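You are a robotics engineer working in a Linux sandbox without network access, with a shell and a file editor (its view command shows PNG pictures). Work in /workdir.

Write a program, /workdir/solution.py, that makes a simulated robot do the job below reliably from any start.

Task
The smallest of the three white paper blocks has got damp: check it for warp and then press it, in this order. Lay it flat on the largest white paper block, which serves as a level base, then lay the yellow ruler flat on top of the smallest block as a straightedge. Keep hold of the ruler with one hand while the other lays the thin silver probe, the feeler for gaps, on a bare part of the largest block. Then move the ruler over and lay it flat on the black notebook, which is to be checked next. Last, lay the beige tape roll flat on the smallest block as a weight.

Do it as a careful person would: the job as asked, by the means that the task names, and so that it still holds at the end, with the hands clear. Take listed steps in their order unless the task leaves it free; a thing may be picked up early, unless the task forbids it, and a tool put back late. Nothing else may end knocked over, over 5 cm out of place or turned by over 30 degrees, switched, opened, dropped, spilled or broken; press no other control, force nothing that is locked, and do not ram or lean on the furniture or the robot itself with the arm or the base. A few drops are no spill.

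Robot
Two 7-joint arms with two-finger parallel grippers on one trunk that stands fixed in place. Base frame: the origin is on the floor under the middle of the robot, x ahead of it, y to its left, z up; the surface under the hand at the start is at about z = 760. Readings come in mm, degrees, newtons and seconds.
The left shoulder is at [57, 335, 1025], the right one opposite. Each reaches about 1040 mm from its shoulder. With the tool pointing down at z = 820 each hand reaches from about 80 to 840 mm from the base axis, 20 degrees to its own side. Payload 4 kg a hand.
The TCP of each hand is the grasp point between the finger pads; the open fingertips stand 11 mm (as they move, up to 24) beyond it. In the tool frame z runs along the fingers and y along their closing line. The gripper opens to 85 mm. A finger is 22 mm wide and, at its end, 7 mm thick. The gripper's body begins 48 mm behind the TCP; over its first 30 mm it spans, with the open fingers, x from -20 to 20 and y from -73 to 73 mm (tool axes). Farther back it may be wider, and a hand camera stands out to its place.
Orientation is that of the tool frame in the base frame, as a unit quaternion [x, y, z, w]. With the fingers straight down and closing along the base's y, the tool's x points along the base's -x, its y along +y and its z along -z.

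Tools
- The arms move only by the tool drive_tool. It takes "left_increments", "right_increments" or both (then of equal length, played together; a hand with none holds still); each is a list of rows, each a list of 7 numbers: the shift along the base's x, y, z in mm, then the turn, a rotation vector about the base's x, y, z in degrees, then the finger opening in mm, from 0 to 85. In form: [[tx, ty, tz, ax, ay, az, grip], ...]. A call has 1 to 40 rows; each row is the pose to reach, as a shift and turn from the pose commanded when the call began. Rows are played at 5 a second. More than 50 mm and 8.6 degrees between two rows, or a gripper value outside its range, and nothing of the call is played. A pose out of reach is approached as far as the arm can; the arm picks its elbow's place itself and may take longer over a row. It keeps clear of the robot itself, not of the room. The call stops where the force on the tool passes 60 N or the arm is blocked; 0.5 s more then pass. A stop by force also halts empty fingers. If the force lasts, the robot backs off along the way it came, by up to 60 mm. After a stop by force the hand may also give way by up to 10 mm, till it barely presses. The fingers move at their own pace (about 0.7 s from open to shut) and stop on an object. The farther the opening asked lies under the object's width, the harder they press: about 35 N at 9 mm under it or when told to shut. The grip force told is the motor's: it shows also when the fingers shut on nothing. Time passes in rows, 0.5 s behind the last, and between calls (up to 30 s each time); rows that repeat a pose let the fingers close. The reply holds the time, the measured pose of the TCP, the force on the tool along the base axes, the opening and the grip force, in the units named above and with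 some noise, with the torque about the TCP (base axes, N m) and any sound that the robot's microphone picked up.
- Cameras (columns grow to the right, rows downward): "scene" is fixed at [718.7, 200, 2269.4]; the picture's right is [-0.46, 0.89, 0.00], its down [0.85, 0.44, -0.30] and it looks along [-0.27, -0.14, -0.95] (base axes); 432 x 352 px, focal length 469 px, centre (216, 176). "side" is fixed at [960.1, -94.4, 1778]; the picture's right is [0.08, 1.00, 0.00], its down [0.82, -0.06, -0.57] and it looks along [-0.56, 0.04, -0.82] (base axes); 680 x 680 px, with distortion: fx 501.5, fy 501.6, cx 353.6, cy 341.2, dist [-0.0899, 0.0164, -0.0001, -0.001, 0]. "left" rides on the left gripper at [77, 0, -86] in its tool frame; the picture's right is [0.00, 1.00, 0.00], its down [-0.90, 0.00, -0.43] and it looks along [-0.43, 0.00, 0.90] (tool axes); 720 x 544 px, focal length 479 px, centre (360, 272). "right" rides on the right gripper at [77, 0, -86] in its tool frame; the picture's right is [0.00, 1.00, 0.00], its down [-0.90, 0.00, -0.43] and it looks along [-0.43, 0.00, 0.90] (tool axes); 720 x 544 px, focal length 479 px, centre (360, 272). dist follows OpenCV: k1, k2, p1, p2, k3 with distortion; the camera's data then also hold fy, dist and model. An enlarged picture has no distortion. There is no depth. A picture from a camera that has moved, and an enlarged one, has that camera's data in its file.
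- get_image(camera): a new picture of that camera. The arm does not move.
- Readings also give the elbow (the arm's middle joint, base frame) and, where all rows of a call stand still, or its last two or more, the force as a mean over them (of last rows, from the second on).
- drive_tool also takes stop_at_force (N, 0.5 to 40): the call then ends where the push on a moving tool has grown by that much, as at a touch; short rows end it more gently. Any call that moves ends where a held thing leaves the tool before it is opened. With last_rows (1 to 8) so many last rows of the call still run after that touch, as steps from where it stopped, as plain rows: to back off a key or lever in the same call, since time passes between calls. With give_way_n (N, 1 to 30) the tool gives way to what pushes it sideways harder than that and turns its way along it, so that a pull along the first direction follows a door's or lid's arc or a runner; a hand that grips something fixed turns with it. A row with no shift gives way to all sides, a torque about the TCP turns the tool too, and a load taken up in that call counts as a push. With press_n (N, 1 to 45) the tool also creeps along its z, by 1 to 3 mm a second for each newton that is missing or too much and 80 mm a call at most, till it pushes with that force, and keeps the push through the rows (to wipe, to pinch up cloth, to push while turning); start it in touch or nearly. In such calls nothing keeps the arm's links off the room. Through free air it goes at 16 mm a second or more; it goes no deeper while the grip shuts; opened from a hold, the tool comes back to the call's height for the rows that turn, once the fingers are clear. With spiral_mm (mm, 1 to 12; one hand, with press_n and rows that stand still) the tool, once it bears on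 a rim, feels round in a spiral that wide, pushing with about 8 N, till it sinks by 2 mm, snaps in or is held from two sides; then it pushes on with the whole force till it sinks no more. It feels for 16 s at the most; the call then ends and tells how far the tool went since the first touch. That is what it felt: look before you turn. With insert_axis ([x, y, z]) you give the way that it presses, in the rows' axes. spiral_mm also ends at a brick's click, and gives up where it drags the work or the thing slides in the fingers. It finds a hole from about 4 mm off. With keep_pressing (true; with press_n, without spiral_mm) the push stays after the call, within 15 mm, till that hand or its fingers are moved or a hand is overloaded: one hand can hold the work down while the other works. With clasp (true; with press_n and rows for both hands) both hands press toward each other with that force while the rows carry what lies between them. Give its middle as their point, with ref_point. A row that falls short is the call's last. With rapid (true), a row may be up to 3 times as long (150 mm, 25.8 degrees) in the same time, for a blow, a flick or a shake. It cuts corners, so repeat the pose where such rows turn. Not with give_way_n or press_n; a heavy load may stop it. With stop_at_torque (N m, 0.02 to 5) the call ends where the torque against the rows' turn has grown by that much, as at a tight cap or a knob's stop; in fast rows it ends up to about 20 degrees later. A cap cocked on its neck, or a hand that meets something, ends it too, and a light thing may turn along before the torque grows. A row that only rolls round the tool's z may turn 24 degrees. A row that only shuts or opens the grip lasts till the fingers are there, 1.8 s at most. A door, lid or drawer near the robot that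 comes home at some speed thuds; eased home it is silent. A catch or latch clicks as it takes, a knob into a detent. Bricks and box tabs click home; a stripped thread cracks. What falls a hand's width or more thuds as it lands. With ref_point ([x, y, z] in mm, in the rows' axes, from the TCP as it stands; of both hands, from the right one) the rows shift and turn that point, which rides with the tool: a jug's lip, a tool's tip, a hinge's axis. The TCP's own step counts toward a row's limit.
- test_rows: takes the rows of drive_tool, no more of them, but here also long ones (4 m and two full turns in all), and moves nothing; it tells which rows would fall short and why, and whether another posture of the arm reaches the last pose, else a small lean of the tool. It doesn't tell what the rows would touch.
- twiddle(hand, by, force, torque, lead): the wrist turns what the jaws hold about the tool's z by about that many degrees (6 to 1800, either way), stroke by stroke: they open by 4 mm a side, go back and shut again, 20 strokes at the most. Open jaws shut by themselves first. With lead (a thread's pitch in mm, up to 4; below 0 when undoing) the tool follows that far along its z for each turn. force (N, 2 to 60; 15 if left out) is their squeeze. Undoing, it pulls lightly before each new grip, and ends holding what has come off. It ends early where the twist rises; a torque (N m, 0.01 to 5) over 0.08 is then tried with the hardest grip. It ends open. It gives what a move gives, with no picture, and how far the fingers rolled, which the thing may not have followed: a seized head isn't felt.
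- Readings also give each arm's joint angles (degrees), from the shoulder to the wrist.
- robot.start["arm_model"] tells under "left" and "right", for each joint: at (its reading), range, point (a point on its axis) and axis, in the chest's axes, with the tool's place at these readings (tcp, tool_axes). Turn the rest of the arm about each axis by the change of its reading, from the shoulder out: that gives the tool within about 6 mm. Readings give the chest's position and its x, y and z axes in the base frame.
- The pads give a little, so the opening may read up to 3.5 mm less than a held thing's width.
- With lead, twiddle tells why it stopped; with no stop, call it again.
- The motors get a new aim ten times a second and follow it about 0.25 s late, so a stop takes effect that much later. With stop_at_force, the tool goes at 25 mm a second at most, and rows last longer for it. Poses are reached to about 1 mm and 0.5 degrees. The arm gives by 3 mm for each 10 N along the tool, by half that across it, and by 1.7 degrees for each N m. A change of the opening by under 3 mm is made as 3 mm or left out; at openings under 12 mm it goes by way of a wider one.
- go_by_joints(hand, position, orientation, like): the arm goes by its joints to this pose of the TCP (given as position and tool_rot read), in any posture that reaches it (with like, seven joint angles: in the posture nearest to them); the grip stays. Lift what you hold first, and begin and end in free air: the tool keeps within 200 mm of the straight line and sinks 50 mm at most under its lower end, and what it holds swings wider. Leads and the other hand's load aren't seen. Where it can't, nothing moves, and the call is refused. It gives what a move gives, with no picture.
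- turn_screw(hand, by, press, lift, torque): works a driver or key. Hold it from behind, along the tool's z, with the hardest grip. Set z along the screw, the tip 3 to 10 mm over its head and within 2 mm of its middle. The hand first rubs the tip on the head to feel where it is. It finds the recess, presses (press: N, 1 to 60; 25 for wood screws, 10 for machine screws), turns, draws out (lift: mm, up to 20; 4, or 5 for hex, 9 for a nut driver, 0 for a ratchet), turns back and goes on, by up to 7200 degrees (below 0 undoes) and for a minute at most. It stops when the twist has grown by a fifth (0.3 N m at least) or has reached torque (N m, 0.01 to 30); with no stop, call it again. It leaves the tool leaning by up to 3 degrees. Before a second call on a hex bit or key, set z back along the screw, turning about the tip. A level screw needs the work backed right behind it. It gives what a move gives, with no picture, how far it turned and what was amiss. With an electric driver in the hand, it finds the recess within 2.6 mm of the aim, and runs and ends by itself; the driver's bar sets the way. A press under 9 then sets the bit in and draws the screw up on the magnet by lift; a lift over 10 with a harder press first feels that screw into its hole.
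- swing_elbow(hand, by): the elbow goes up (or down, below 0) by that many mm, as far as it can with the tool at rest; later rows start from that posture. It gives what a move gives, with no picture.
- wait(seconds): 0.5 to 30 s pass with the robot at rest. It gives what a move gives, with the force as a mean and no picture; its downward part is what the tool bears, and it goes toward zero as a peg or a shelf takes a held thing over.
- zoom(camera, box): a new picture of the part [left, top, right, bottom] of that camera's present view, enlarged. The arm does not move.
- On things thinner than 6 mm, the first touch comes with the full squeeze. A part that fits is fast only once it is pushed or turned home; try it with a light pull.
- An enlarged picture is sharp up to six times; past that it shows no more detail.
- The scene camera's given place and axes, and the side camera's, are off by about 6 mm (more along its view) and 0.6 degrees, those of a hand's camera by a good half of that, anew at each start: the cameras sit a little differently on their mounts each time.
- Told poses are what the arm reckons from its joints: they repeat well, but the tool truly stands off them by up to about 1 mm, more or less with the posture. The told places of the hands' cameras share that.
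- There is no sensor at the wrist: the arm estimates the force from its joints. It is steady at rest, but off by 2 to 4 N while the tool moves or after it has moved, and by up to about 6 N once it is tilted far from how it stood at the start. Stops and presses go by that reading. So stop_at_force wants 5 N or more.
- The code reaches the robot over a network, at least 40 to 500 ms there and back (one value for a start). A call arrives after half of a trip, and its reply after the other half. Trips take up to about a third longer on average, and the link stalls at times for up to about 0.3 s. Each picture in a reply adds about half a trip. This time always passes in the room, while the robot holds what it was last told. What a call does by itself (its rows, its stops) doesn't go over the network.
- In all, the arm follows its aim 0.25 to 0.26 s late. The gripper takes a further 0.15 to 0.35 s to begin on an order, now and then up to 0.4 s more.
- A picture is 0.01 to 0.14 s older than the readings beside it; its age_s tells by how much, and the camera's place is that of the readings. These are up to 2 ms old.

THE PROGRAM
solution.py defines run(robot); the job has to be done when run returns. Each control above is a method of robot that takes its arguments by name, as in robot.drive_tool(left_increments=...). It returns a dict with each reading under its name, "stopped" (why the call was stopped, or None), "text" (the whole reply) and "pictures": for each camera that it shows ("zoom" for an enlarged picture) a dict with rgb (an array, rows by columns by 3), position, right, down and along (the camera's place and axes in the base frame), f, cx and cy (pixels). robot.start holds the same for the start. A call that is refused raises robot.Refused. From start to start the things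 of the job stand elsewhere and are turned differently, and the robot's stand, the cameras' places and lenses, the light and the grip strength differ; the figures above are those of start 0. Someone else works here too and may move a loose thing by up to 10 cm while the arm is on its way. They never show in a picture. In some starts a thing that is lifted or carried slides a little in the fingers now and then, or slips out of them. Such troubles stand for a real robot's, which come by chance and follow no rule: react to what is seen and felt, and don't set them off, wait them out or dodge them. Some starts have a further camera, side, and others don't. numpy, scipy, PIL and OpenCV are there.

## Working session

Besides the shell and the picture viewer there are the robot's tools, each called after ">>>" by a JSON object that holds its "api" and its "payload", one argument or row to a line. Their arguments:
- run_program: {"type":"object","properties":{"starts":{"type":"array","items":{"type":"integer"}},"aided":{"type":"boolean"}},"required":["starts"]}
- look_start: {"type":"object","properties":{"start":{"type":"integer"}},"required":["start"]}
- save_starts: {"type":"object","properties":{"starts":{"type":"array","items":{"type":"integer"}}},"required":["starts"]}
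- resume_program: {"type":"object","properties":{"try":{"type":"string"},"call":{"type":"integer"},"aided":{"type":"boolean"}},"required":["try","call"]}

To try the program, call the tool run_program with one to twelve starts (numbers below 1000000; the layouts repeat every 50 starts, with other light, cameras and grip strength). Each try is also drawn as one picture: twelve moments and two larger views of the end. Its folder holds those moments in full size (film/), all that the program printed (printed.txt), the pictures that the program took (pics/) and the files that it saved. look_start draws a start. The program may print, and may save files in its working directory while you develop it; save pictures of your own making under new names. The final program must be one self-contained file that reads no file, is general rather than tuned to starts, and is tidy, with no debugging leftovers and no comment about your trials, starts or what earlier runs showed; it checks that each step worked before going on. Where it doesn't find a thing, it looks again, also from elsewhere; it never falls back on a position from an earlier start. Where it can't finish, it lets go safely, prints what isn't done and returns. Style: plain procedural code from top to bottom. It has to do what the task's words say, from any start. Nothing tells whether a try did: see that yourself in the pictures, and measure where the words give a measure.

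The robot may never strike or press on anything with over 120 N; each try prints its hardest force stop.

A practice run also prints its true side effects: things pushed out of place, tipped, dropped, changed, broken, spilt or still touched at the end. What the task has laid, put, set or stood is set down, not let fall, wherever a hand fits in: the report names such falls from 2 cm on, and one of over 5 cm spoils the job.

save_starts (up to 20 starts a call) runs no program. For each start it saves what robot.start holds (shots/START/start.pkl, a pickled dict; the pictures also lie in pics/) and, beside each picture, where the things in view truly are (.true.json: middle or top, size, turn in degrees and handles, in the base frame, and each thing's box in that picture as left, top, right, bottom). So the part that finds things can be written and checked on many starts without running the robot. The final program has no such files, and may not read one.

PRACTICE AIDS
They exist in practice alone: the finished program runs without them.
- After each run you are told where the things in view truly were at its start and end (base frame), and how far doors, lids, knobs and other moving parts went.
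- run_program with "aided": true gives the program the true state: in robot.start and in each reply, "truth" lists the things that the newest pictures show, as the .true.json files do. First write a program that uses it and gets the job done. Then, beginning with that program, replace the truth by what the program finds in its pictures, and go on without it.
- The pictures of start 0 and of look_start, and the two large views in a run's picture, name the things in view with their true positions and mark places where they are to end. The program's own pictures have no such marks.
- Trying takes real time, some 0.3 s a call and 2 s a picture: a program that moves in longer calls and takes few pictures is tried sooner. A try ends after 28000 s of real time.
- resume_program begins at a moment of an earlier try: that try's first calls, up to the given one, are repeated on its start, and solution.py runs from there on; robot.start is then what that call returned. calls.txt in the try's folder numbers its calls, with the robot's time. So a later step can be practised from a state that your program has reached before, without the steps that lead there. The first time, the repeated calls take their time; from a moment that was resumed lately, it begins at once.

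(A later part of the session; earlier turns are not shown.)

>>> {"api": "run_program", "payload": {
  "starts": [159,160,161,162,163,164,165,166,167,168],
  "aided": true
}}

```text
start 159: the program ran to its end; ended at 263 s after 162 calls; force stops 0; side effects: none; picture: runs/025_start159/film.png
truly, at the start (base frame, mm): postcard block middle [426.0, -179.0, 765.0], turned 99.0 degrees; large paper block middle [461.0, 29.0, 765.0], turned -3.0 degrees; ruler middle [495.0, 280.0, 761.0], turned 174.0 degrees; stirring probe middle [510.0, -358.0, 764.0], turned 4.0 degrees; notebook middle [419.0, 459.0, 766.0], turned -9.0 degrees; masking tape middle [516.0, -516.0, 772.0], turned -34.0 degrees; burnt sienna tube middle [678.0, -238.0, 768.0], turned -94.0 degrees; cerulean blue tube middle [684.0, -275.0, 768.0], turned -87.0 degrees; palette tin middle [680.0, -120.0, 767.0], turned -90.0 degrees; burnt sienna tube cap middle [715.0, -240.0, 770.0], turned -94.0 degrees; fine marker middle [684.0, -347.0, 765.0], turned -96.0 degrees; cerulean blue tube cap middle [721.0, -273.0, 770.0], turned -87.0 degrees; palette tin lid middle [753.0, -120.0, 766.0], turned to 182.0 degrees (shut 0.0, open 182.0); marker cap middle [734.0, -352.0, 765.0], turned -96.0 degrees; pencil middle [710.0, -420.0, 764.0], turned 6.0 degrees; quinacridone gold half pan middle [698.0, 210.0, 765.0], turned 12.0 degrees
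truly, at the end (base frame, mm): postcard block middle [512.0, 24.0, 775.0], turned 88.0 degrees; large paper block middle [461.0, 29.0, 765.0], turned -3.0 degrees; ruler middle [423.0, 458.0, 774.0], turned -100.0 degrees; stirring probe middle [361.0, 33.0, 773.0], turned -93.0 degrees; notebook middle [419.0, 459.0, 766.0], turned -9.0 degrees; masking tape middle [513.0, 23.0, 792.0], turned -12.0 degrees; watercolor block middle [695.0, 450.0, 765.0], turned -87.0 degrees; sponge middle [665.0, 605.0, 776.0]; fine marker middle [684.0, -347.0, 765.0], turned -96.0 degrees; pencil middle [710.0, -420.0, 764.0], turned 6.0 degrees; cerulean blue tube middle [684.0, -275.0, 768.0], turned -87.0 degrees; marker cap middle [734.0, -352.0, 765.0], turned -96.0 degrees; burnt sienna tube middle [678.0, -238.0, 768.0], turned -94.0 degrees; cerulean blue tube cap middle [721.0, -273.0, 770.0], turned -87.0 degrees; arylide yellow deep half pan middle [717.0, 266.0, 765.0], turned 4.0 degrees; burnt sienna tube cap middle [715.0, -240.0, 770.0], turned -94.0 degrees
truly, parts that move: palette tin lid turns from 0 (shut) to 182 (open) degrees: 182 at the start, 182 to 182 on the way, 182 at the end; scale tare button slides from 0 (shut) to 2 (open) mm: -0 at the start, -0 to -0 on the way, -0 at the end
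The ruler is not in the left hand.
The ruler is not in the left hand.
The tape is not in the right hand.
The tape is not in the right hand.
Done.

start 160: the program ran to its end; ended at 553 s after 283 calls; force stops 0; side effects: none; picture: runs/025_start160/film.png
truly, at the start (base frame, mm): postcard block middle [425.0, -283.0, 765.0], turned 64.0 degrees; large paper block middle [480.0, 100.0, 765.0], turned -90.0 degrees; ruler middle [560.0, 400.0, 761.0], turned -90.0 degrees; stirring probe middle [604.0, 31.0, 764.0], turned -105.0 degrees; notebook middle [435.0, 436.0, 766.0], turned -2.0 degrees; masking tape middle [411.0, -469.0, 772.0], turned 18.0 degrees; burnt sienna tube middle [678.0, -188.0, 768.0], turned -94.0 degrees; cerulean blue tube middle [684.0, -225.0, 768.0], turned -87.0 degrees; fine marker middle [684.0, -297.0, 765.0], turned -96.0 degrees; burnt sienna tube cap middle [715.0, -190.0, 770.0], turned -94.0 degrees; palette tin middle [680.0, -70.0, 767.0], turned -90.0 degrees; cerulean blue tube cap middle [721.0, -223.0, 770.0], turned -87.0 degrees; marker cap middle [734.0, -302.0, 765.0], turned -96.0 degrees; quinacridone gold half pan middle [698.0, 260.0, 765.0], turned 12.0 degrees; palette tin lid middle [753.0, -70.0, 766.0], turned to 182.0 degrees (shut 0.0, open 182.0); pencil middle [710.0, -370.0, 764.0], turned 6.0 degrees
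truly, at the end (base frame, mm): postcard block middle [479.0, 145.0, 775.0], turned 87.0 degrees; large paper block middle [480.0, 100.0, 765.0], turned -90.0 degrees; ruler middle [438.0, 442.0, 774.0], turned -94.0 degrees; stirring probe middle [478.0, 7.0, 773.0], turned 2.0 degrees; notebook middle [435.0, 437.0, 766.0], turned -4.0 degrees; masking tape middle [478.0, 145.0, 792.0], turned 53.0 degrees; watercolor block middle [695.0, 500.0, 765.0], turned -87.0 degrees; pencil middle [710.0, -370.0, 764.0], turned 6.0 degrees; fine marker middle [684.0, -297.0, 765.0], turned -96.0 degrees; sponge middle [665.0, 655.0, 776.0]; arylide yellow deep half pan middle [717.0, 316.0, 765.0], turned 3.0 degrees; quinacridone gold half pan middle [698.0, 260.0, 765.0], turned 12.0 degrees; quinacridone burnt orange half pan middle [714.0, 275.0, 765.0], turned -56.0 degrees; cerulean blue tube middle [684.0, -225.0, 768.0], turned -87.0 degrees; marker cap middle [734.0, -302.0, 765.0], turned -96.0 degrees; quinacridone red half pan middle [717.0, 249.0, 765.0], turned -98.0 degrees
truly, parts that move: palette tin lid turns from 0 (shut) to 182 (open) degrees: 182 at the start, 182 to 182 on the way, 182 at the end; scale tare button slides from 0 (shut) to 2 (open) mm: -0 at the start, -0 to -0 on the way, -0 at the end
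The ruler is not in the left hand.
The ruler is not in the left hand.
The ruler is not in the left hand.
The ruler is not in the left hand.
The ruler is not in the left hand.
The probe is not in the right hand.
The ruler is not in the left hand.
The probe is not in the right hand.
The ruler is not in the left hand.
The probe is not in the right hand.
The tape is not in the right hand.
The tape is not in the right hand.
Done.

start 161: the program ran to its end; ended at 419 s after 219 calls; force stops 0; side effects: none; picture: runs/025_start161/film.png
truly, at the start (base frame, mm): postcard block middle [440.0, -208.0, 765.0], turned 175.0 degrees; large paper block middle [474.0, 88.0, 765.0], turned -4.0 degrees; ruler middle [560.0, 350.0, 761.0], turned -90.0 degrees; stirring probe middle [584.0, -160.0, 764.0], turned -57.0 degrees; notebook middle [458.0, 360.0, 766.0], turned -2.0 degrees; masking tape middle [527.0, -448.0, 772.0], turned 30.0 degrees; quinacridone gold half pan middle [698.0, 210.0, 765.0], turned 12.0 degrees; naphthol red half pan middle [708.0, 180.0, 765.0], turned -92.0 degrees; alizarin crimson half pan middle [708.0, 159.0, 765.0], turned -91.0 degrees; ultramarine blue half pan middle [707.0, 132.0, 765.0], turned -84.0 degrees; quinacridone red half pan middle [717.0, 199.0, 765.0], turned -98.0 degrees; quinacridone burnt orange half pan middle [714.0, 225.0, 765.0], turned -56.0 degrees; french ultramarine half pan middle [703.0, 108.0, 765.0], turned -84.0 degrees; quinacridone gold tube middle [684.0, 56.0, 766.0], turned 3.0 degrees; sap green half pan middle [705.0, 88.0, 765.0], turned -92.0 degrees; arylide yellow deep half pan middle [717.0, 266.0, 765.0], turned 4.0 degrees
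truly, at the end (base frame, mm): postcard block middle [517.0, 87.0, 775.0], turned 178.0 degrees; large paper block middle [474.0, 88.0, 765.0], turned -4.0 degrees; ruler middle [462.0, 361.0, 774.0], turned -92.0 degrees; stirring probe middle [375.0, 96.0, 773.0], turned -93.0 degrees; notebook middle [458.0, 360.0, 766.0], turned -2.0 degrees; masking tape middle [517.0, 87.0, 792.0], turned 34.0 degrees; watercolor block middle [695.0, 450.0, 765.0], turned -87.0 degrees; sponge middle [665.0, 605.0, 776.0]; fine marker middle [684.0, -347.0, 765.0], turned -96.0 degrees; pencil middle [710.0, -420.0, 764.0], turned 6.0 degrees; cerulean blue tube middle [684.0, -275.0, 768.0], turned -87.0 degrees; marker cap middle [734.0, -352.0, 765.0], turned -96.0 degrees; burnt sienna tube middle [678.0, -238.0, 768.0], turned -94.0 degrees; cerulean blue tube cap middle [721.0, -273.0, 770.0], turned -87.0 degrees; arylide yellow deep half pan middle [717.0, 266.0, 765.0], turned 4.0 degrees; burnt sienna tube cap middle [715.0, -240.0, 770.0], turned -94.0 degrees
truly, parts that move: palette tin lid turns from 0 (shut) to 182 (open) degrees: 182 at the start, 182 to 182 on the way, 182 at the end; scale tare button slides from 0 (shut) to 2 (open) mm: -0 at the start, -0 to -0 on the way, -0 at the end
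The probe is not in the right hand.
The ruler is not in the left hand.
The probe is not in the right hand.
The ruler is not in the left hand.
The probe is not in the right hand.
The ruler is not in the left hand.
Done.

start 162: the program ran to its end; ended at 297 s after 181 calls; force stops 0; side effects: none; picture: runs/025_start162/film.png
truly, at the start (base frame, mm): postcard block middle [450.0, -165.0, 765.0], turned 40.0 degrees; large paper block middle [509.0, 68.0, 765.0], turned 5.0 degrees; ruler middle [561.0, 392.0, 761.0], turned 94.0 degrees; stirring probe middle [560.0, -200.0, 764.0], turned -90.0 degrees; notebook middle [438.0, 529.0, 766.0], turned -7.0 degrees; masking tape middle [540.0, -504.0, 772.0], turned 34.0 degrees; burnt sienna tube middle [678.0, -238.0, 768.0], turned -94.0 degrees; palette tin middle [680.0, -120.0, 767.0], turned -90.0 degrees; cerulean blue tube middle [684.0, -275.0, 768.0], turned -87.0 degrees; burnt sienna tube cap middle [715.0, -240.0, 770.0], turned -94.0 degrees; cerulean blue tube cap middle [721.0, -273.0, 770.0], turned -87.0 degrees; fine marker middle [684.0, -347.0, 765.0], turned -96.0 degrees; palette tin lid middle [753.0, -120.0, 766.0], turned to 182.0 degrees (shut 0.0, open 182.0); marker cap middle [734.0, -351.0, 765.0], turned -96.0 degrees; pencil middle [710.0, -420.0, 764.0], turned 6.0 degrees; quinacridone gold tube cap middle [716.0, 28.0, 764.0], turned -90.0 degrees
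truly, at the end (base frame, mm): postcard block middle [543.0, 64.0, 775.0], turned 6.0 degrees; large paper block middle [509.0, 68.0, 765.0], turned 5.0 degrees; ruler middle [441.0, 526.0, 774.0], turned 82.0 degrees; stirring probe middle [412.0, 59.0, 773.0], turned -85.0 degrees; notebook middle [438.0, 529.0, 766.0], turned -7.0 degrees; masking tape middle [543.0, 62.0, 792.0], turned 32.0 degrees; watercolor block middle [695.0, 450.0, 765.0], turned -87.0 degrees; sponge middle [665.0, 605.0, 776.0]; fine marker middle [684.0, -347.0, 765.0], turned -96.0 degrees; pencil middle [710.0, -420.0, 764.0], turned 6.0 degrees; cerulean blue tube middle [684.0, -275.0, 768.0], turned -87.0 degrees; marker cap middle [734.0, -351.0, 765.0], turned -96.0 degrees; burnt sienna tube middle [678.0, -238.0, 768.0], turned -94.0 degrees; cerulean blue tube cap middle [721.0, -273.0, 770.0], turned -87.0 degrees; arylide yellow deep half pan middle [717.0, 267.0, 765.0], turned 4.0 degrees; burnt sienna tube cap middle [715.0, -240.0, 770.0], turned -94.0 degrees
truly, parts that move: palette tin lid turns from 0 (shut) to 182 (open) degrees: 182 at the start, 182 to 182 on the way, 182 at the end; scale tare button slides from 0 (shut) to 2 (open) mm: -0 at the start, -0 to -0 on the way, -0 at the end
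The probe is not in the right hand.
The ruler is not in the left hand.
The ruler is not in the left hand.
The ruler is not in the left hand.
The tape is not in the right hand.
The tape is not in the right hand.
Done.

start 163: the program ran to its end; ended at 352 s after 209 calls; force stops 0; side effects: none; picture: runs/025_start163/film.png
truly, at the start (base frame, mm): postcard block middle [374.0, -228.0, 765.0], turned 161.0 degrees; large paper block middle [388.0, 2.0, 765.0], turned -95.0 degrees; ruler middle [528.0, 344.0, 761.0], turned 86.0 degrees; stirring probe middle [535.0, -238.0, 764.0], turned -95.0 degrees; notebook middle [399.0, 424.0, 766.0], turned 174.0 degrees; masking tape middle [391.0, -449.0, 772.0], turned 144.0 degrees; fine marker middle [634.0, -347.0, 765.0], turned -96.0 degrees; cerulean blue tube middle [634.0, -275.0, 768.0], turned -87.0 degrees; burnt sienna tube middle [628.0, -238.0, 768.0], turned -94.0 degrees; quinacridone gold tube middle [634.0, 56.0, 766.0], turned 3.0 degrees; french ultramarine half pan middle [653.0, 108.0, 765.0], turned -84.0 degrees; ultramarine blue half pan middle [657.0, 132.0, 765.0], turned -84.0 degrees; alizarin crimson half pan middle [658.0, 159.0, 765.0], turned -91.0 degrees; cerulean blue tube cap middle [671.0, -273.0, 770.0], turned -87.0 degrees; naphthol red half pan middle [658.0, 180.0, 765.0], turned -92.0 degrees; sap green half pan middle [655.0, 88.0, 765.0], turned -92.0 degrees
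truly, at the end (base frame, mm): postcard block middle [396.0, 48.0, 775.0], turned 174.0 degrees; large paper block middle [388.0, 2.0, 765.0], turned -95.0 degrees; ruler middle [399.0, 421.0, 774.0], turned 83.0 degrees; stirring probe middle [378.0, -97.0, 773.0], turned -5.0 degrees; notebook middle [399.0, 424.0, 766.0], turned 174.0 degrees; masking tape middle [395.0, 46.0, 792.0], turned 115.0 degrees; watercolor block middle [645.0, 450.0, 765.0], turned -87.0 degrees; sponge middle [615.0, 605.0, 776.0]; fine marker middle [634.0, -347.0, 765.0], turned -96.0 degrees; pencil middle [660.0, -420.0, 764.0], turned 6.0 degrees; cerulean blue tube middle [634.0, -275.0, 768.0], turned -87.0 degrees; marker cap middle [684.0, -352.0, 765.0], turned -96.0 degrees; burnt sienna tube middle [628.0, -238.0, 768.0], turned -94.0 degrees; cerulean blue tube cap middle [671.0, -273.0, 770.0], turned -87.0 degrees; arylide yellow deep half pan middle [667.0, 266.0, 765.0], turned 4.0 degrees; round brush middle [743.0, 451.0, 764.0], turned 91.0 degrees
truly, parts that move: palette tin lid turns from 0 (shut) to 182 (open) degrees: 182 at the start, 182 to 182 on the way, 182 at the end; scale tare button slides from 0 (shut) to 2 (open) mm: -0 at the start, -0 to -0 on the way, -0 at the end
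The probe is not in the right hand.
The probe is not in the right hand.
The ruler is not in the left hand.
The ruler is not in the left hand.
The ruler is not in the left hand.
The tape is not in the right hand.
The tape is not in the right hand.
Done.

start 164: the program ran to its end; ended at 307 s after 193 calls; force stops 0; side effects: pan gold was pushed out of place; picture: runs/025_start164/film.png
truly, at the start (base frame, mm): postcard block middle [435.0, -246.0, 765.0], turned 180.0 degrees; large paper block middle [527.0, 34.0, 765.0], turned -93.0 degrees; ruler middle [566.0, 393.0, 761.0], turned 97.0 degrees; stirring probe middle [606.0, -191.0, 764.0], turned 98.0 degrees; notebook middle [429.0, 430.0, 766.0], turned -172.0 degrees; masking tape middle [526.0, -394.0, 772.0], turned 135.0 degrees; burnt sienna tube middle [678.0, -238.0, 768.0], turned -94.0 degrees; cerulean blue tube middle [684.0, -275.0, 768.0], turned -87.0 degrees; quinacridone gold half pan middle [698.0, 210.0, 765.0], turned 12.0 degrees; fine marker middle [684.0, -347.0, 765.0], turned -96.0 degrees; burnt sienna tube cap middle [715.0, -240.0, 770.0], turned -94.0 degrees; naphthol red half pan middle [708.0, 180.0, 765.0], turned -92.0 degrees; quinacridone burnt orange half pan middle [714.0, 225.0, 765.0], turned -56.0 degrees; palette tin middle [680.0, -120.0, 767.0], turned -90.0 degrees; alizarin crimson half pan middle [708.0, 159.0, 765.0], turned -91.0 degrees; quinacridone red half pan middle [717.0, 199.0, 765.0], turned -98.0 degrees
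truly, at the end (base frame, mm): postcard block middle [529.0, 80.0, 775.0], turned 176.0 degrees; large paper block middle [527.0, 33.0, 765.0], turned -93.0 degrees; ruler middle [427.0, 441.0, 774.0], turned 98.0 degrees; stirring probe middle [520.0, -64.0, 773.0], turned 176.0 degrees; notebook middle [429.0, 430.0, 766.0], turned -172.0 degrees; masking tape middle [527.0, 81.0, 792.0], turned 135.0 degrees; watercolor block middle [695.0, 450.0, 765.0], turned -87.0 degrees; sponge middle [665.0, 605.0, 776.0]; fine marker middle [684.0, -347.0, 765.0], turned -96.0 degrees; pencil middle [710.0, -420.0, 764.0], turned 6.0 degrees; cerulean blue tube middle [684.0, -275.0, 768.0], turned -87.0 degrees; marker cap middle [734.0, -352.0, 765.0], turned -96.0 degrees; burnt sienna tube middle [678.0, -238.0, 768.0], turned -94.0 degrees; cerulean blue tube cap middle [721.0, -273.0, 770.0], turned -87.0 degrees; arylide yellow deep half pan middle [717.0, 266.0, 765.0], turned 4.0 degrees; burnt sienna tube cap middle [715.0, -240.0, 770.0], turned -94.0 degrees
truly, parts that move: palette tin lid turns from 0 (shut) to 182 (open) degrees: 182 at the start, 182 to 182 on the way, 182 at the end
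The probe is not in the right hand.
The ruler is not in the left hand.
The probe is not in the right hand.
The ruler is not in the left hand.
Done.

start 165: the program ran to its end; ended at 270 s after 144 calls; force stops 0; side effects: none; picture: runs/025_start165/film.png
truly, at the start (base frame, mm): postcard block middle [402.0, -142.0, 765.0], turned -25.0 degrees; large paper block middle [463.0, 102.0, 765.0], turned 84.0 degrees; ruler middle [510.0, 400.0, 761.0], turned -90.0 degrees; stirring probe middle [510.0, -150.0, 764.0], turned -90.0 degrees; notebook middle [369.0, 395.0, 766.0], turned 173.0 degrees; masking tape middle [497.0, -462.0, 772.0], turned 32.0 degrees; burnt sienna tube middle [628.0, -188.0, 768.0], turned -94.0 degrees; palette tin middle [630.0, -70.0, 767.0], turned -90.0 degrees; cerulean blue tube middle [634.0, -225.0, 768.0], turned -87.0 degrees; burnt sienna tube cap middle [665.0, -190.0, 770.0], turned -94.0 degrees; cerulean blue tube cap middle [671.0, -223.0, 770.0], turned -87.0 degrees; fine marker middle [634.0, -297.0, 765.0], turned -96.0 degrees; palette tin lid middle [703.0, -70.0, 766.0], turned to 182.0 degrees (shut 0.0, open 182.0); marker cap middle [684.0, -301.0, 765.0], turned -96.0 degrees; quinacridone gold half pan middle [648.0, 260.0, 765.0], turned 12.0 degrees; arylide yellow deep half pan middle [667.0, 317.0, 765.0], turned 4.0 degrees
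truly, at the end (base frame, mm): postcard block middle [466.0, 156.0, 775.0], turned -8.0 degrees; large paper block middle [463.0, 102.0, 765.0], turned 84.0 degrees; ruler middle [367.0, 396.0, 774.0], turned -97.0 degrees; stirring probe middle [453.0, 4.0, 773.0], turned -6.0 degrees; notebook middle [369.0, 395.0, 766.0], turned 173.0 degrees; masking tape middle [464.0, 155.0, 792.0], turned 32.0 degrees; watercolor block middle [645.0, 500.0, 765.0], turned -87.0 degrees; pencil middle [660.0, -370.0, 764.0], turned 6.0 degrees; fine marker middle [634.0, -297.0, 765.0], turned -96.0 degrees; sponge middle [615.0, 655.0, 776.0]; arylide yellow deep half pan middle [667.0, 317.0, 765.0], turned 4.0 degrees; quinacridone gold half pan middle [648.0, 260.0, 765.0], turned 12.0 degrees; quinacridone burnt orange half pan middle [664.0, 275.0, 765.0], turned -55.0 degrees; marker cap middle [684.0, -301.0, 765.0], turned -96.0 degrees; cerulean blue tube middle [634.0, -225.0, 768.0], turned -87.0 degrees; round brush middle [743.0, 501.0, 764.0], turned 91.0 degrees
truly, parts that move: palette tin lid turns from 0 (shut) to 182 (open) degrees: 182 at the start, 182 to 182 on the way, 182 at the end; scale tare button slides from 0 (shut) to 2 (open) mm: -0 at the start, -0 to -0 on the way, -0 at the end
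A hand met something beside the small block.
The probe is not in the right hand.
The ruler is not in the left hand.
Done.

start 166: the program ran to its end; ended at 402 s after 225 calls; force stops 0; side effects: none; picture: runs/025_start166/film.png
truly, at the start (base frame, mm): postcard block middle [470.0, -150.0, 765.0], turned -90.0 degrees; large paper block middle [480.0, 100.0, 765.0], turned -90.0 degrees; ruler middle [560.0, 400.0, 761.0], turned -90.0 degrees; stirring probe middle [583.0, -188.0, 764.0], turned 124.0 degrees; notebook middle [423.0, 410.0, 766.0], turned -170.0 degrees; masking tape middle [409.0, -331.0, 772.0], turned 57.0 degrees; burnt sienna tube middle [678.0, -188.0, 768.0], turned -94.0 degrees; cerulean blue tube middle [684.0, -225.0, 768.0], turned -87.0 degrees; fine marker middle [684.0, -297.0, 765.0], turned -96.0 degrees; burnt sienna tube cap middle [715.0, -190.0, 770.0], turned -94.0 degrees; cerulean blue tube cap middle [721.0, -223.0, 770.0], turned -87.0 degrees; palette tin middle [680.0, -70.0, 767.0], turned -90.0 degrees; marker cap middle [734.0, -302.0, 765.0], turned -96.0 degrees; pencil middle [710.0, -370.0, 764.0], turned 6.0 degrees; quinacridone gold half pan middle [698.0, 260.0, 765.0], turned 12.0 degrees; naphthol red half pan middle [708.0, 230.0, 765.0], turned -92.0 degrees
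truly, at the end (base frame, mm): postcard block middle [480.0, 139.0, 775.0], turned -90.0 degrees; large paper block middle [480.0, 100.0, 765.0], turned -90.0 degrees; ruler middle [428.0, 409.0, 774.0], turned -79.0 degrees; stirring probe middle [479.0, -2.0, 773.0], turned -178.0 degrees; notebook middle [433.0, 405.0, 766.0], turned -169.0 degrees; masking tape middle [480.0, 139.0, 792.0], turned 57.0 degrees; watercolor block middle [695.0, 500.0, 765.0], turned -87.0 degrees; pencil middle [710.0, -370.0, 764.0], turned 6.0 degrees; fine marker middle [684.0, -297.0, 765.0], turned -96.0 degrees; sponge middle [665.0, 655.0, 776.0]; arylide yellow deep half pan middle [717.0, 316.0, 765.0], turned 4.0 degrees; quinacridone gold half pan middle [698.0, 260.0, 765.0], turned 12.0 degrees; quinacridone burnt orange half pan middle [714.0, 275.0, 765.0], turned -56.0 degrees; cerulean blue tube middle [684.0, -225.0, 768.0], turned -87.0 degrees; marker cap middle [734.0, -302.0, 765.0], turned -96.0 degrees; quinacridone red half pan middle [717.0, 249.0, 765.0], turned -98.0 degrees
truly, parts that move: palette tin lid turns from 0 (shut) to 182 (open) degrees: 182 at the start, 182 to 182 on the way, 182 at the end
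The probe is not in the right hand.
The ruler is not in the left hand.
The probe is not in the right hand.
The ruler is not in the left hand.
The ruler is not in the left hand.
The ruler is not in the left hand.
The ruler is not in the left hand.
The tape is not in the right hand.
The tape is not in the right hand.
Done.

start 167: the program ran to its end; ended at 465 s after 282 calls; force stops 0; side effects: none; picture: runs/025_start167/film.png
truly, at the start (base frame, mm): postcard block middle [470.0, -200.0, 765.0], turned -90.0 degrees; large paper block middle [503.0, 47.0, 765.0], turned -81.0 degrees; ruler middle [560.0, 350.0, 761.0], turned -90.0 degrees; stirring probe middle [560.0, -200.0, 764.0], turned -90.0 degrees; notebook middle [440.0, 370.0, 766.0], turned 0.0 degrees; masking tape middle [475.0, -456.0, 772.0], turned 132.0 degrees; cerulean blue tube middle [684.0, -275.0, 768.0], turned -87.0 degrees; burnt sienna tube middle [678.0, -238.0, 768.0], turned -94.0 degrees; fine marker middle [684.0, -347.0, 765.0], turned -96.0 degrees; burnt sienna tube cap middle [715.0, -240.0, 770.0], turned -94.0 degrees; cerulean blue tube cap middle [721.0, -273.0, 770.0], turned -87.0 degrees; marker cap middle [734.0, -351.0, 765.0], turned -96.0 degrees; pencil middle [710.0, -420.0, 764.0], turned 6.0 degrees; palette tin middle [680.0, -120.0, 767.0], turned -90.0 degrees; palette tin lid middle [753.0, -120.0, 766.0], turned to 182.0 degrees (shut 0.0, open 182.0); blank half pan middle [820.0, -248.0, 766.0], turned -60.0 degrees
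truly, at the end (base frame, mm): postcard block middle [495.0, 85.0, 775.0], turned -81.0 degrees; large paper block middle [503.0, 47.0, 765.0], turned -81.0 degrees; ruler middle [444.0, 370.0, 774.0], turned -90.0 degrees; stirring probe middle [515.0, -48.0, 773.0], turned 4.0 degrees; notebook middle [440.0, 370.0, 766.0], turned 0.0 degrees; masking tape middle [495.0, 82.0, 792.0], turned 130.0 degrees; watercolor block middle [695.0, 450.0, 765.0], turned -87.0 degrees; sponge middle [665.0, 605.0, 776.0]; fine marker middle [684.0, -347.0, 765.0], turned -96.0 degrees; pencil middle [710.0, -420.0, 764.0], turned 6.0 degrees; cerulean blue tube middle [684.0, -275.0, 768.0], turned -87.0 degrees; marker cap middle [734.0, -351.0, 765.0], turned -96.0 degrees; burnt sienna tube middle [678.0, -238.0, 768.0], turned -94.0 degrees; cerulean blue tube cap middle [721.0, -273.0, 770.0], turned -87.0 degrees; arylide yellow deep half pan middle [717.0, 267.0, 765.0], turned 4.0 degrees; burnt sienna tube cap middle [715.0, -240.0, 770.0], turned -94.0 degrees
truly, parts that move: palette tin lid turns from 0 (shut) to 182 (open) degrees: 182 at the start, 182 to 182 on the way, 182 at the end
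The probe is not in the right hand.
The probe is not in the right hand.
The probe is not in the right hand.
The ruler is not in the left hand.
The probe is not in the right hand.
The ruler is not in the left hand.
The ruler is not in the left hand.
The ruler is not in the left hand.
The ruler is not in the left hand.
The tape is not in the right hand.
The tape is not in the right hand.
The fingers met something beside the tape.
Done.

start 168: the program ran to its end; ended at 342 s after 220 calls; force stops 0; side effects: none; picture: runs/025_start168/film.png
truly, at the start (base frame, mm): postcard block middle [355.0, -304.0, 765.0], turned 93.0 degrees; large paper block middle [403.0, 50.0, 765.0], turned 81.0 degrees; ruler middle [528.0, 550.0, 761.0], turned -92.0 degrees; stirring probe middle [487.0, -276.0, 764.0], turned 117.0 degrees; notebook middle [397.0, 521.0, 766.0], turned 178.0 degrees; masking tape middle [397.0, -509.0, 772.0], turned 128.0 degrees; quinacridone gold half pan middle [648.0, 210.0, 765.0], turned 12.0 degrees; quinacridone burnt orange half pan middle [664.0, 225.0, 765.0], turned -56.0 degrees; naphthol red half pan middle [658.0, 180.0, 765.0], turned -92.0 degrees; quinacridone red half pan middle [667.0, 199.0, 765.0], turned -98.0 degrees; arylide yellow deep half pan middle [667.0, 266.0, 765.0], turned 4.0 degrees; alizarin crimson half pan middle [658.0, 159.0, 765.0], turned -91.0 degrees; burnt sienna tube middle [628.0, -238.0, 768.0], turned -94.0 degrees; ultramarine blue half pan middle [657.0, 132.0, 765.0], turned -84.0 degrees; cerulean blue tube middle [634.0, -275.0, 768.0], turned -87.0 degrees; french ultramarine half pan middle [653.0, 108.0, 765.0], turned -84.0 degrees
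truly, at the end (base frame, mm): postcard block middle [406.0, 87.0, 775.0], turned 81.0 degrees; large paper block middle [403.0, 50.0, 765.0], turned 81.0 degrees; ruler middle [395.0, 521.0, 774.0], turned -92.0 degrees; stirring probe middle [384.0, -47.0, 773.0], turned 171.0 degrees; notebook middle [397.0, 521.0, 766.0], turned 178.0 degrees; masking tape middle [407.0, 87.0, 792.0], turned -180.0 degrees; watercolor block middle [645.0, 450.0, 765.0], turned -87.0 degrees; sponge middle [615.0, 605.0, 776.0]; fine marker middle [634.0, -347.0, 765.0], turned -96.0 degrees; pencil middle [660.0, -420.0, 764.0], turned 6.0 degrees; cerulean blue tube middle [634.0, -275.0, 768.0], turned -87.0 degrees; marker cap middle [684.0, -352.0, 765.0], turned -96.0 degrees; burnt sienna tube middle [628.0, -238.0, 768.0], turned -94.0 degrees; cerulean blue tube cap middle [671.0, -273.0, 770.0], turned -87.0 degrees; arylide yellow deep half pan middle [667.0, 266.0, 765.0], turned 4.0 degrees; round brush middle [743.0, 451.0, 764.0], turned 91.0 degrees
truly, parts that move: palette tin lid turns from 0 (shut) to 182 (open) degrees: 182 at the start, 182 to 182 on the way, 182 at the end; scale tare button slides from 0 (shut) to 2 (open) mm: -0 at the start, -0 to -0 on the way, -0 at the end
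The probe is not in the right hand.
The ruler is not in the left hand.
The probe is not in the right hand.
The ruler is not in the left hand.
The ruler is not in the left hand.
The ruler is not in the left hand.
The tape is not in the right hand.
The tape is not in the right hand.
Done.
```

```bash
cd /workdir && grep -E ">> ruler|DROP|slide_free|grip ruler|>> large" runs/025_start164/log.txt | cut -c1-130 | head -60; ls runs/025_start164 runs/025_start164/film; grep -vc True v/survey.log; wc -l v/survey.log
```

```text
PRINT DROP probe 0.25 [493.0, -286.0, 775.0] 97.0 tilt 85
   grip ruler mid [0. 0.] turn 0.0 open 46.0 free 15.0
        >> ruler [566.0, 393.0, 795.0] 97.0 tilt 0
        >> ruler [570.0, 428.0, 796.0] 97.0 tilt 0
        >> ruler [563.0, 370.0, 798.0] 80.0 tilt 0
        >> ruler [563.0, 370.0, 761.0] 80.0 tilt 0
PRINT DROP ruler 0.17 [563.0, 370.0, 761.0] 80.0 tilt 0
   grip ruler mid [0. 0.] turn 0.0 open 42.0 free 8.0
        >> ruler [563.0, 370.0, 794.0] 80.0 tilt 0
        >> ruler [528.0, 87.0, 797.0] -3.0 tilt 0
        >> ruler [527.0, 88.0, 782.0] -4.0 tilt 0
PRINT DROP probe 0.43 [469.0, -277.0, 763.0] 128.0 tilt 150
        >> ruler [527.0, 89.0, 791.0] -4.0 tilt 1
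        >> ruler [527.0, 88.0, 798.0] -4.0 tilt 0
        >> ruler [569.0, 430.0, 797.0] -4.0 tilt 1
        >> ruler [538.0, 171.0, 798.0] -4.0 tilt 0
        >> ruler [540.0, 177.0, 767.0] -3.0 tilt 20
PRINT DROP ruler 0.76 [540.0, 177.0, 767.0] -3.0 tilt 20
slide_free left ruler
    124 t203.8 slide_free |l [545.0, 176.5, 849.1] y87 F[1.9, 0.1, 0.0] g0.0 j56 
        >> ruler [540.0, 177.0, 767.0] -3.0 tilt 18
    129 t214.0 slide_free |l [531.2, 205.5, 786.1] y87 F[1.1, -4.0, 8.7] g0.0 j56 
        >> ruler [531.0, 198.0, 761.0] -3.0 tilt 0
    130 t215.6 slide_free |l [528.4, 208.5, 842.5] y87 F[0.0, 0.4, -2.6] g0.0 j59 
        >> ruler [528.0, 202.0, 761.0] -3.0 tilt 0
  -> slide_free True
   grip ruler mid [-0.  -1.5] turn 0.0 open 42.0 free 6.4
        >> ruler [529.0, 204.0, 761.0] -4.0 tilt 0
        >> ruler [529.0, 205.0, 795.0] -4.0 tilt 1
        >> ruler [538.0, 87.0, 797.0] -4.0 tilt 0
        >> ruler [539.0, 88.0, 798.0] -4.0 tilt 1
        >> ruler [539.0, 88.0, 782.0] -4.0 tilt 0
        >> ruler [539.0, 87.0, 797.0] -3.0 tilt 0
        >> ruler [427.0, 440.0, 798.0] 97.0 tilt 0
        >> ruler [427.0, 441.0, 774.0] 98.0 tilt 0
runs/025_start164:
cal.pkl
calls.pkl
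calls.txt
film
film.png
log.txt
pics
printed.txt
solution.py
views.pkl

runs/025_start164/film:
00_0s.png
01_43s.png
02_65s.png
03_77s.png
04_96s.png
05_121s.png
06_145s.png
07_174s.png
08_204s.png
09_227s.png
10_266s.png
11_307s.png
27
28 v/survey.log
```

View /workdir/runs/025_start164/film.png

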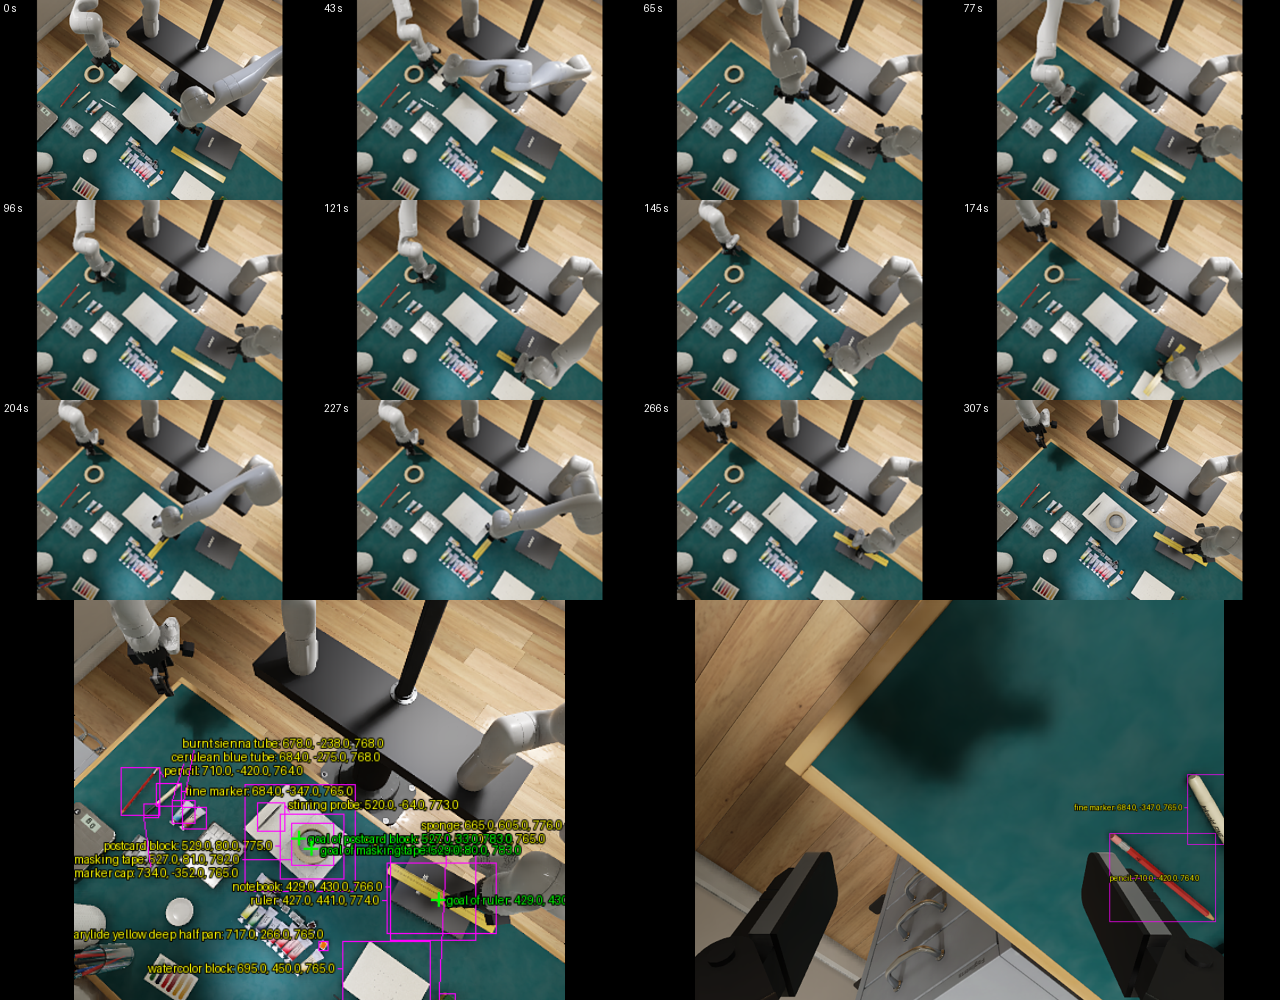

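```bash
cd /workdir && ls && cat build.sh && wc -l src/*.py && ls -d runs/* 2>/dev/null | tail -20
```

```text
__pycache__
base.py
build.sh
buildx.sh
common.py
dev.py
dist.py
old
pics
q.py
runs
shots
slide.py
solution.py
src
start0
summ.py
t_bundle.py
t_cal.py
t_cal2.py
t_cal3.py
t_cal4.py
t_cal5.py
t_cand.py
t_conf.py
t_dbg.py
t_key.py
t_key2.py
t_mat.py
t_nb.py
t_nb2.py
t_one.py
t_pick.py
t_pp.py
t_pp2.py
t_probe.py
t_probe2.py
t_probe3.py
t_show.py
t_side.py
t_survey.py
t_tmp.py
v
vv.py
#!/bin/bash
# build.sh final|log|inject|drop|...
cd /workdir/src
cat a_head.py b_sight.py c_find.py d_look.py e_job.py > ../solution.py
[ "$1" != final ] && cat h_log.py >> ../solution.py
[ -f h_$1.py ] && [ "$1" != log ] && cat h_$1.py >> ../solution.py
python3 -m py_compile ../solution.py && wc -l ../solution.py
  325 src/a_head.py
  160 src/b_sight.py
  281 src/c_find.py
   81 src/d_look.py
  529 src/e_job.py
   17 src/h_drop.py
   12 src/h_inject.py
   78 src/h_log.py
   16 src/h_slip.py
   11 src/h_trough.py
   16 src/h_truth.py
   33 src/x_exp.py
 1559 total
runs/024_start128
runs/024_start150
runs/024_start151
runs/024_start152
runs/024_start153
runs/024_start154
runs/024_start155
runs/024_start156
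runs/024_start157
runs/024_start158
runs/025_start159
runs/025_start160
runs/025_start161
runs/025_start162
runs/025_start163
runs/025_start164
runs/025_start165
runs/025_start166
runs/025_start167
runs/025_start168
```

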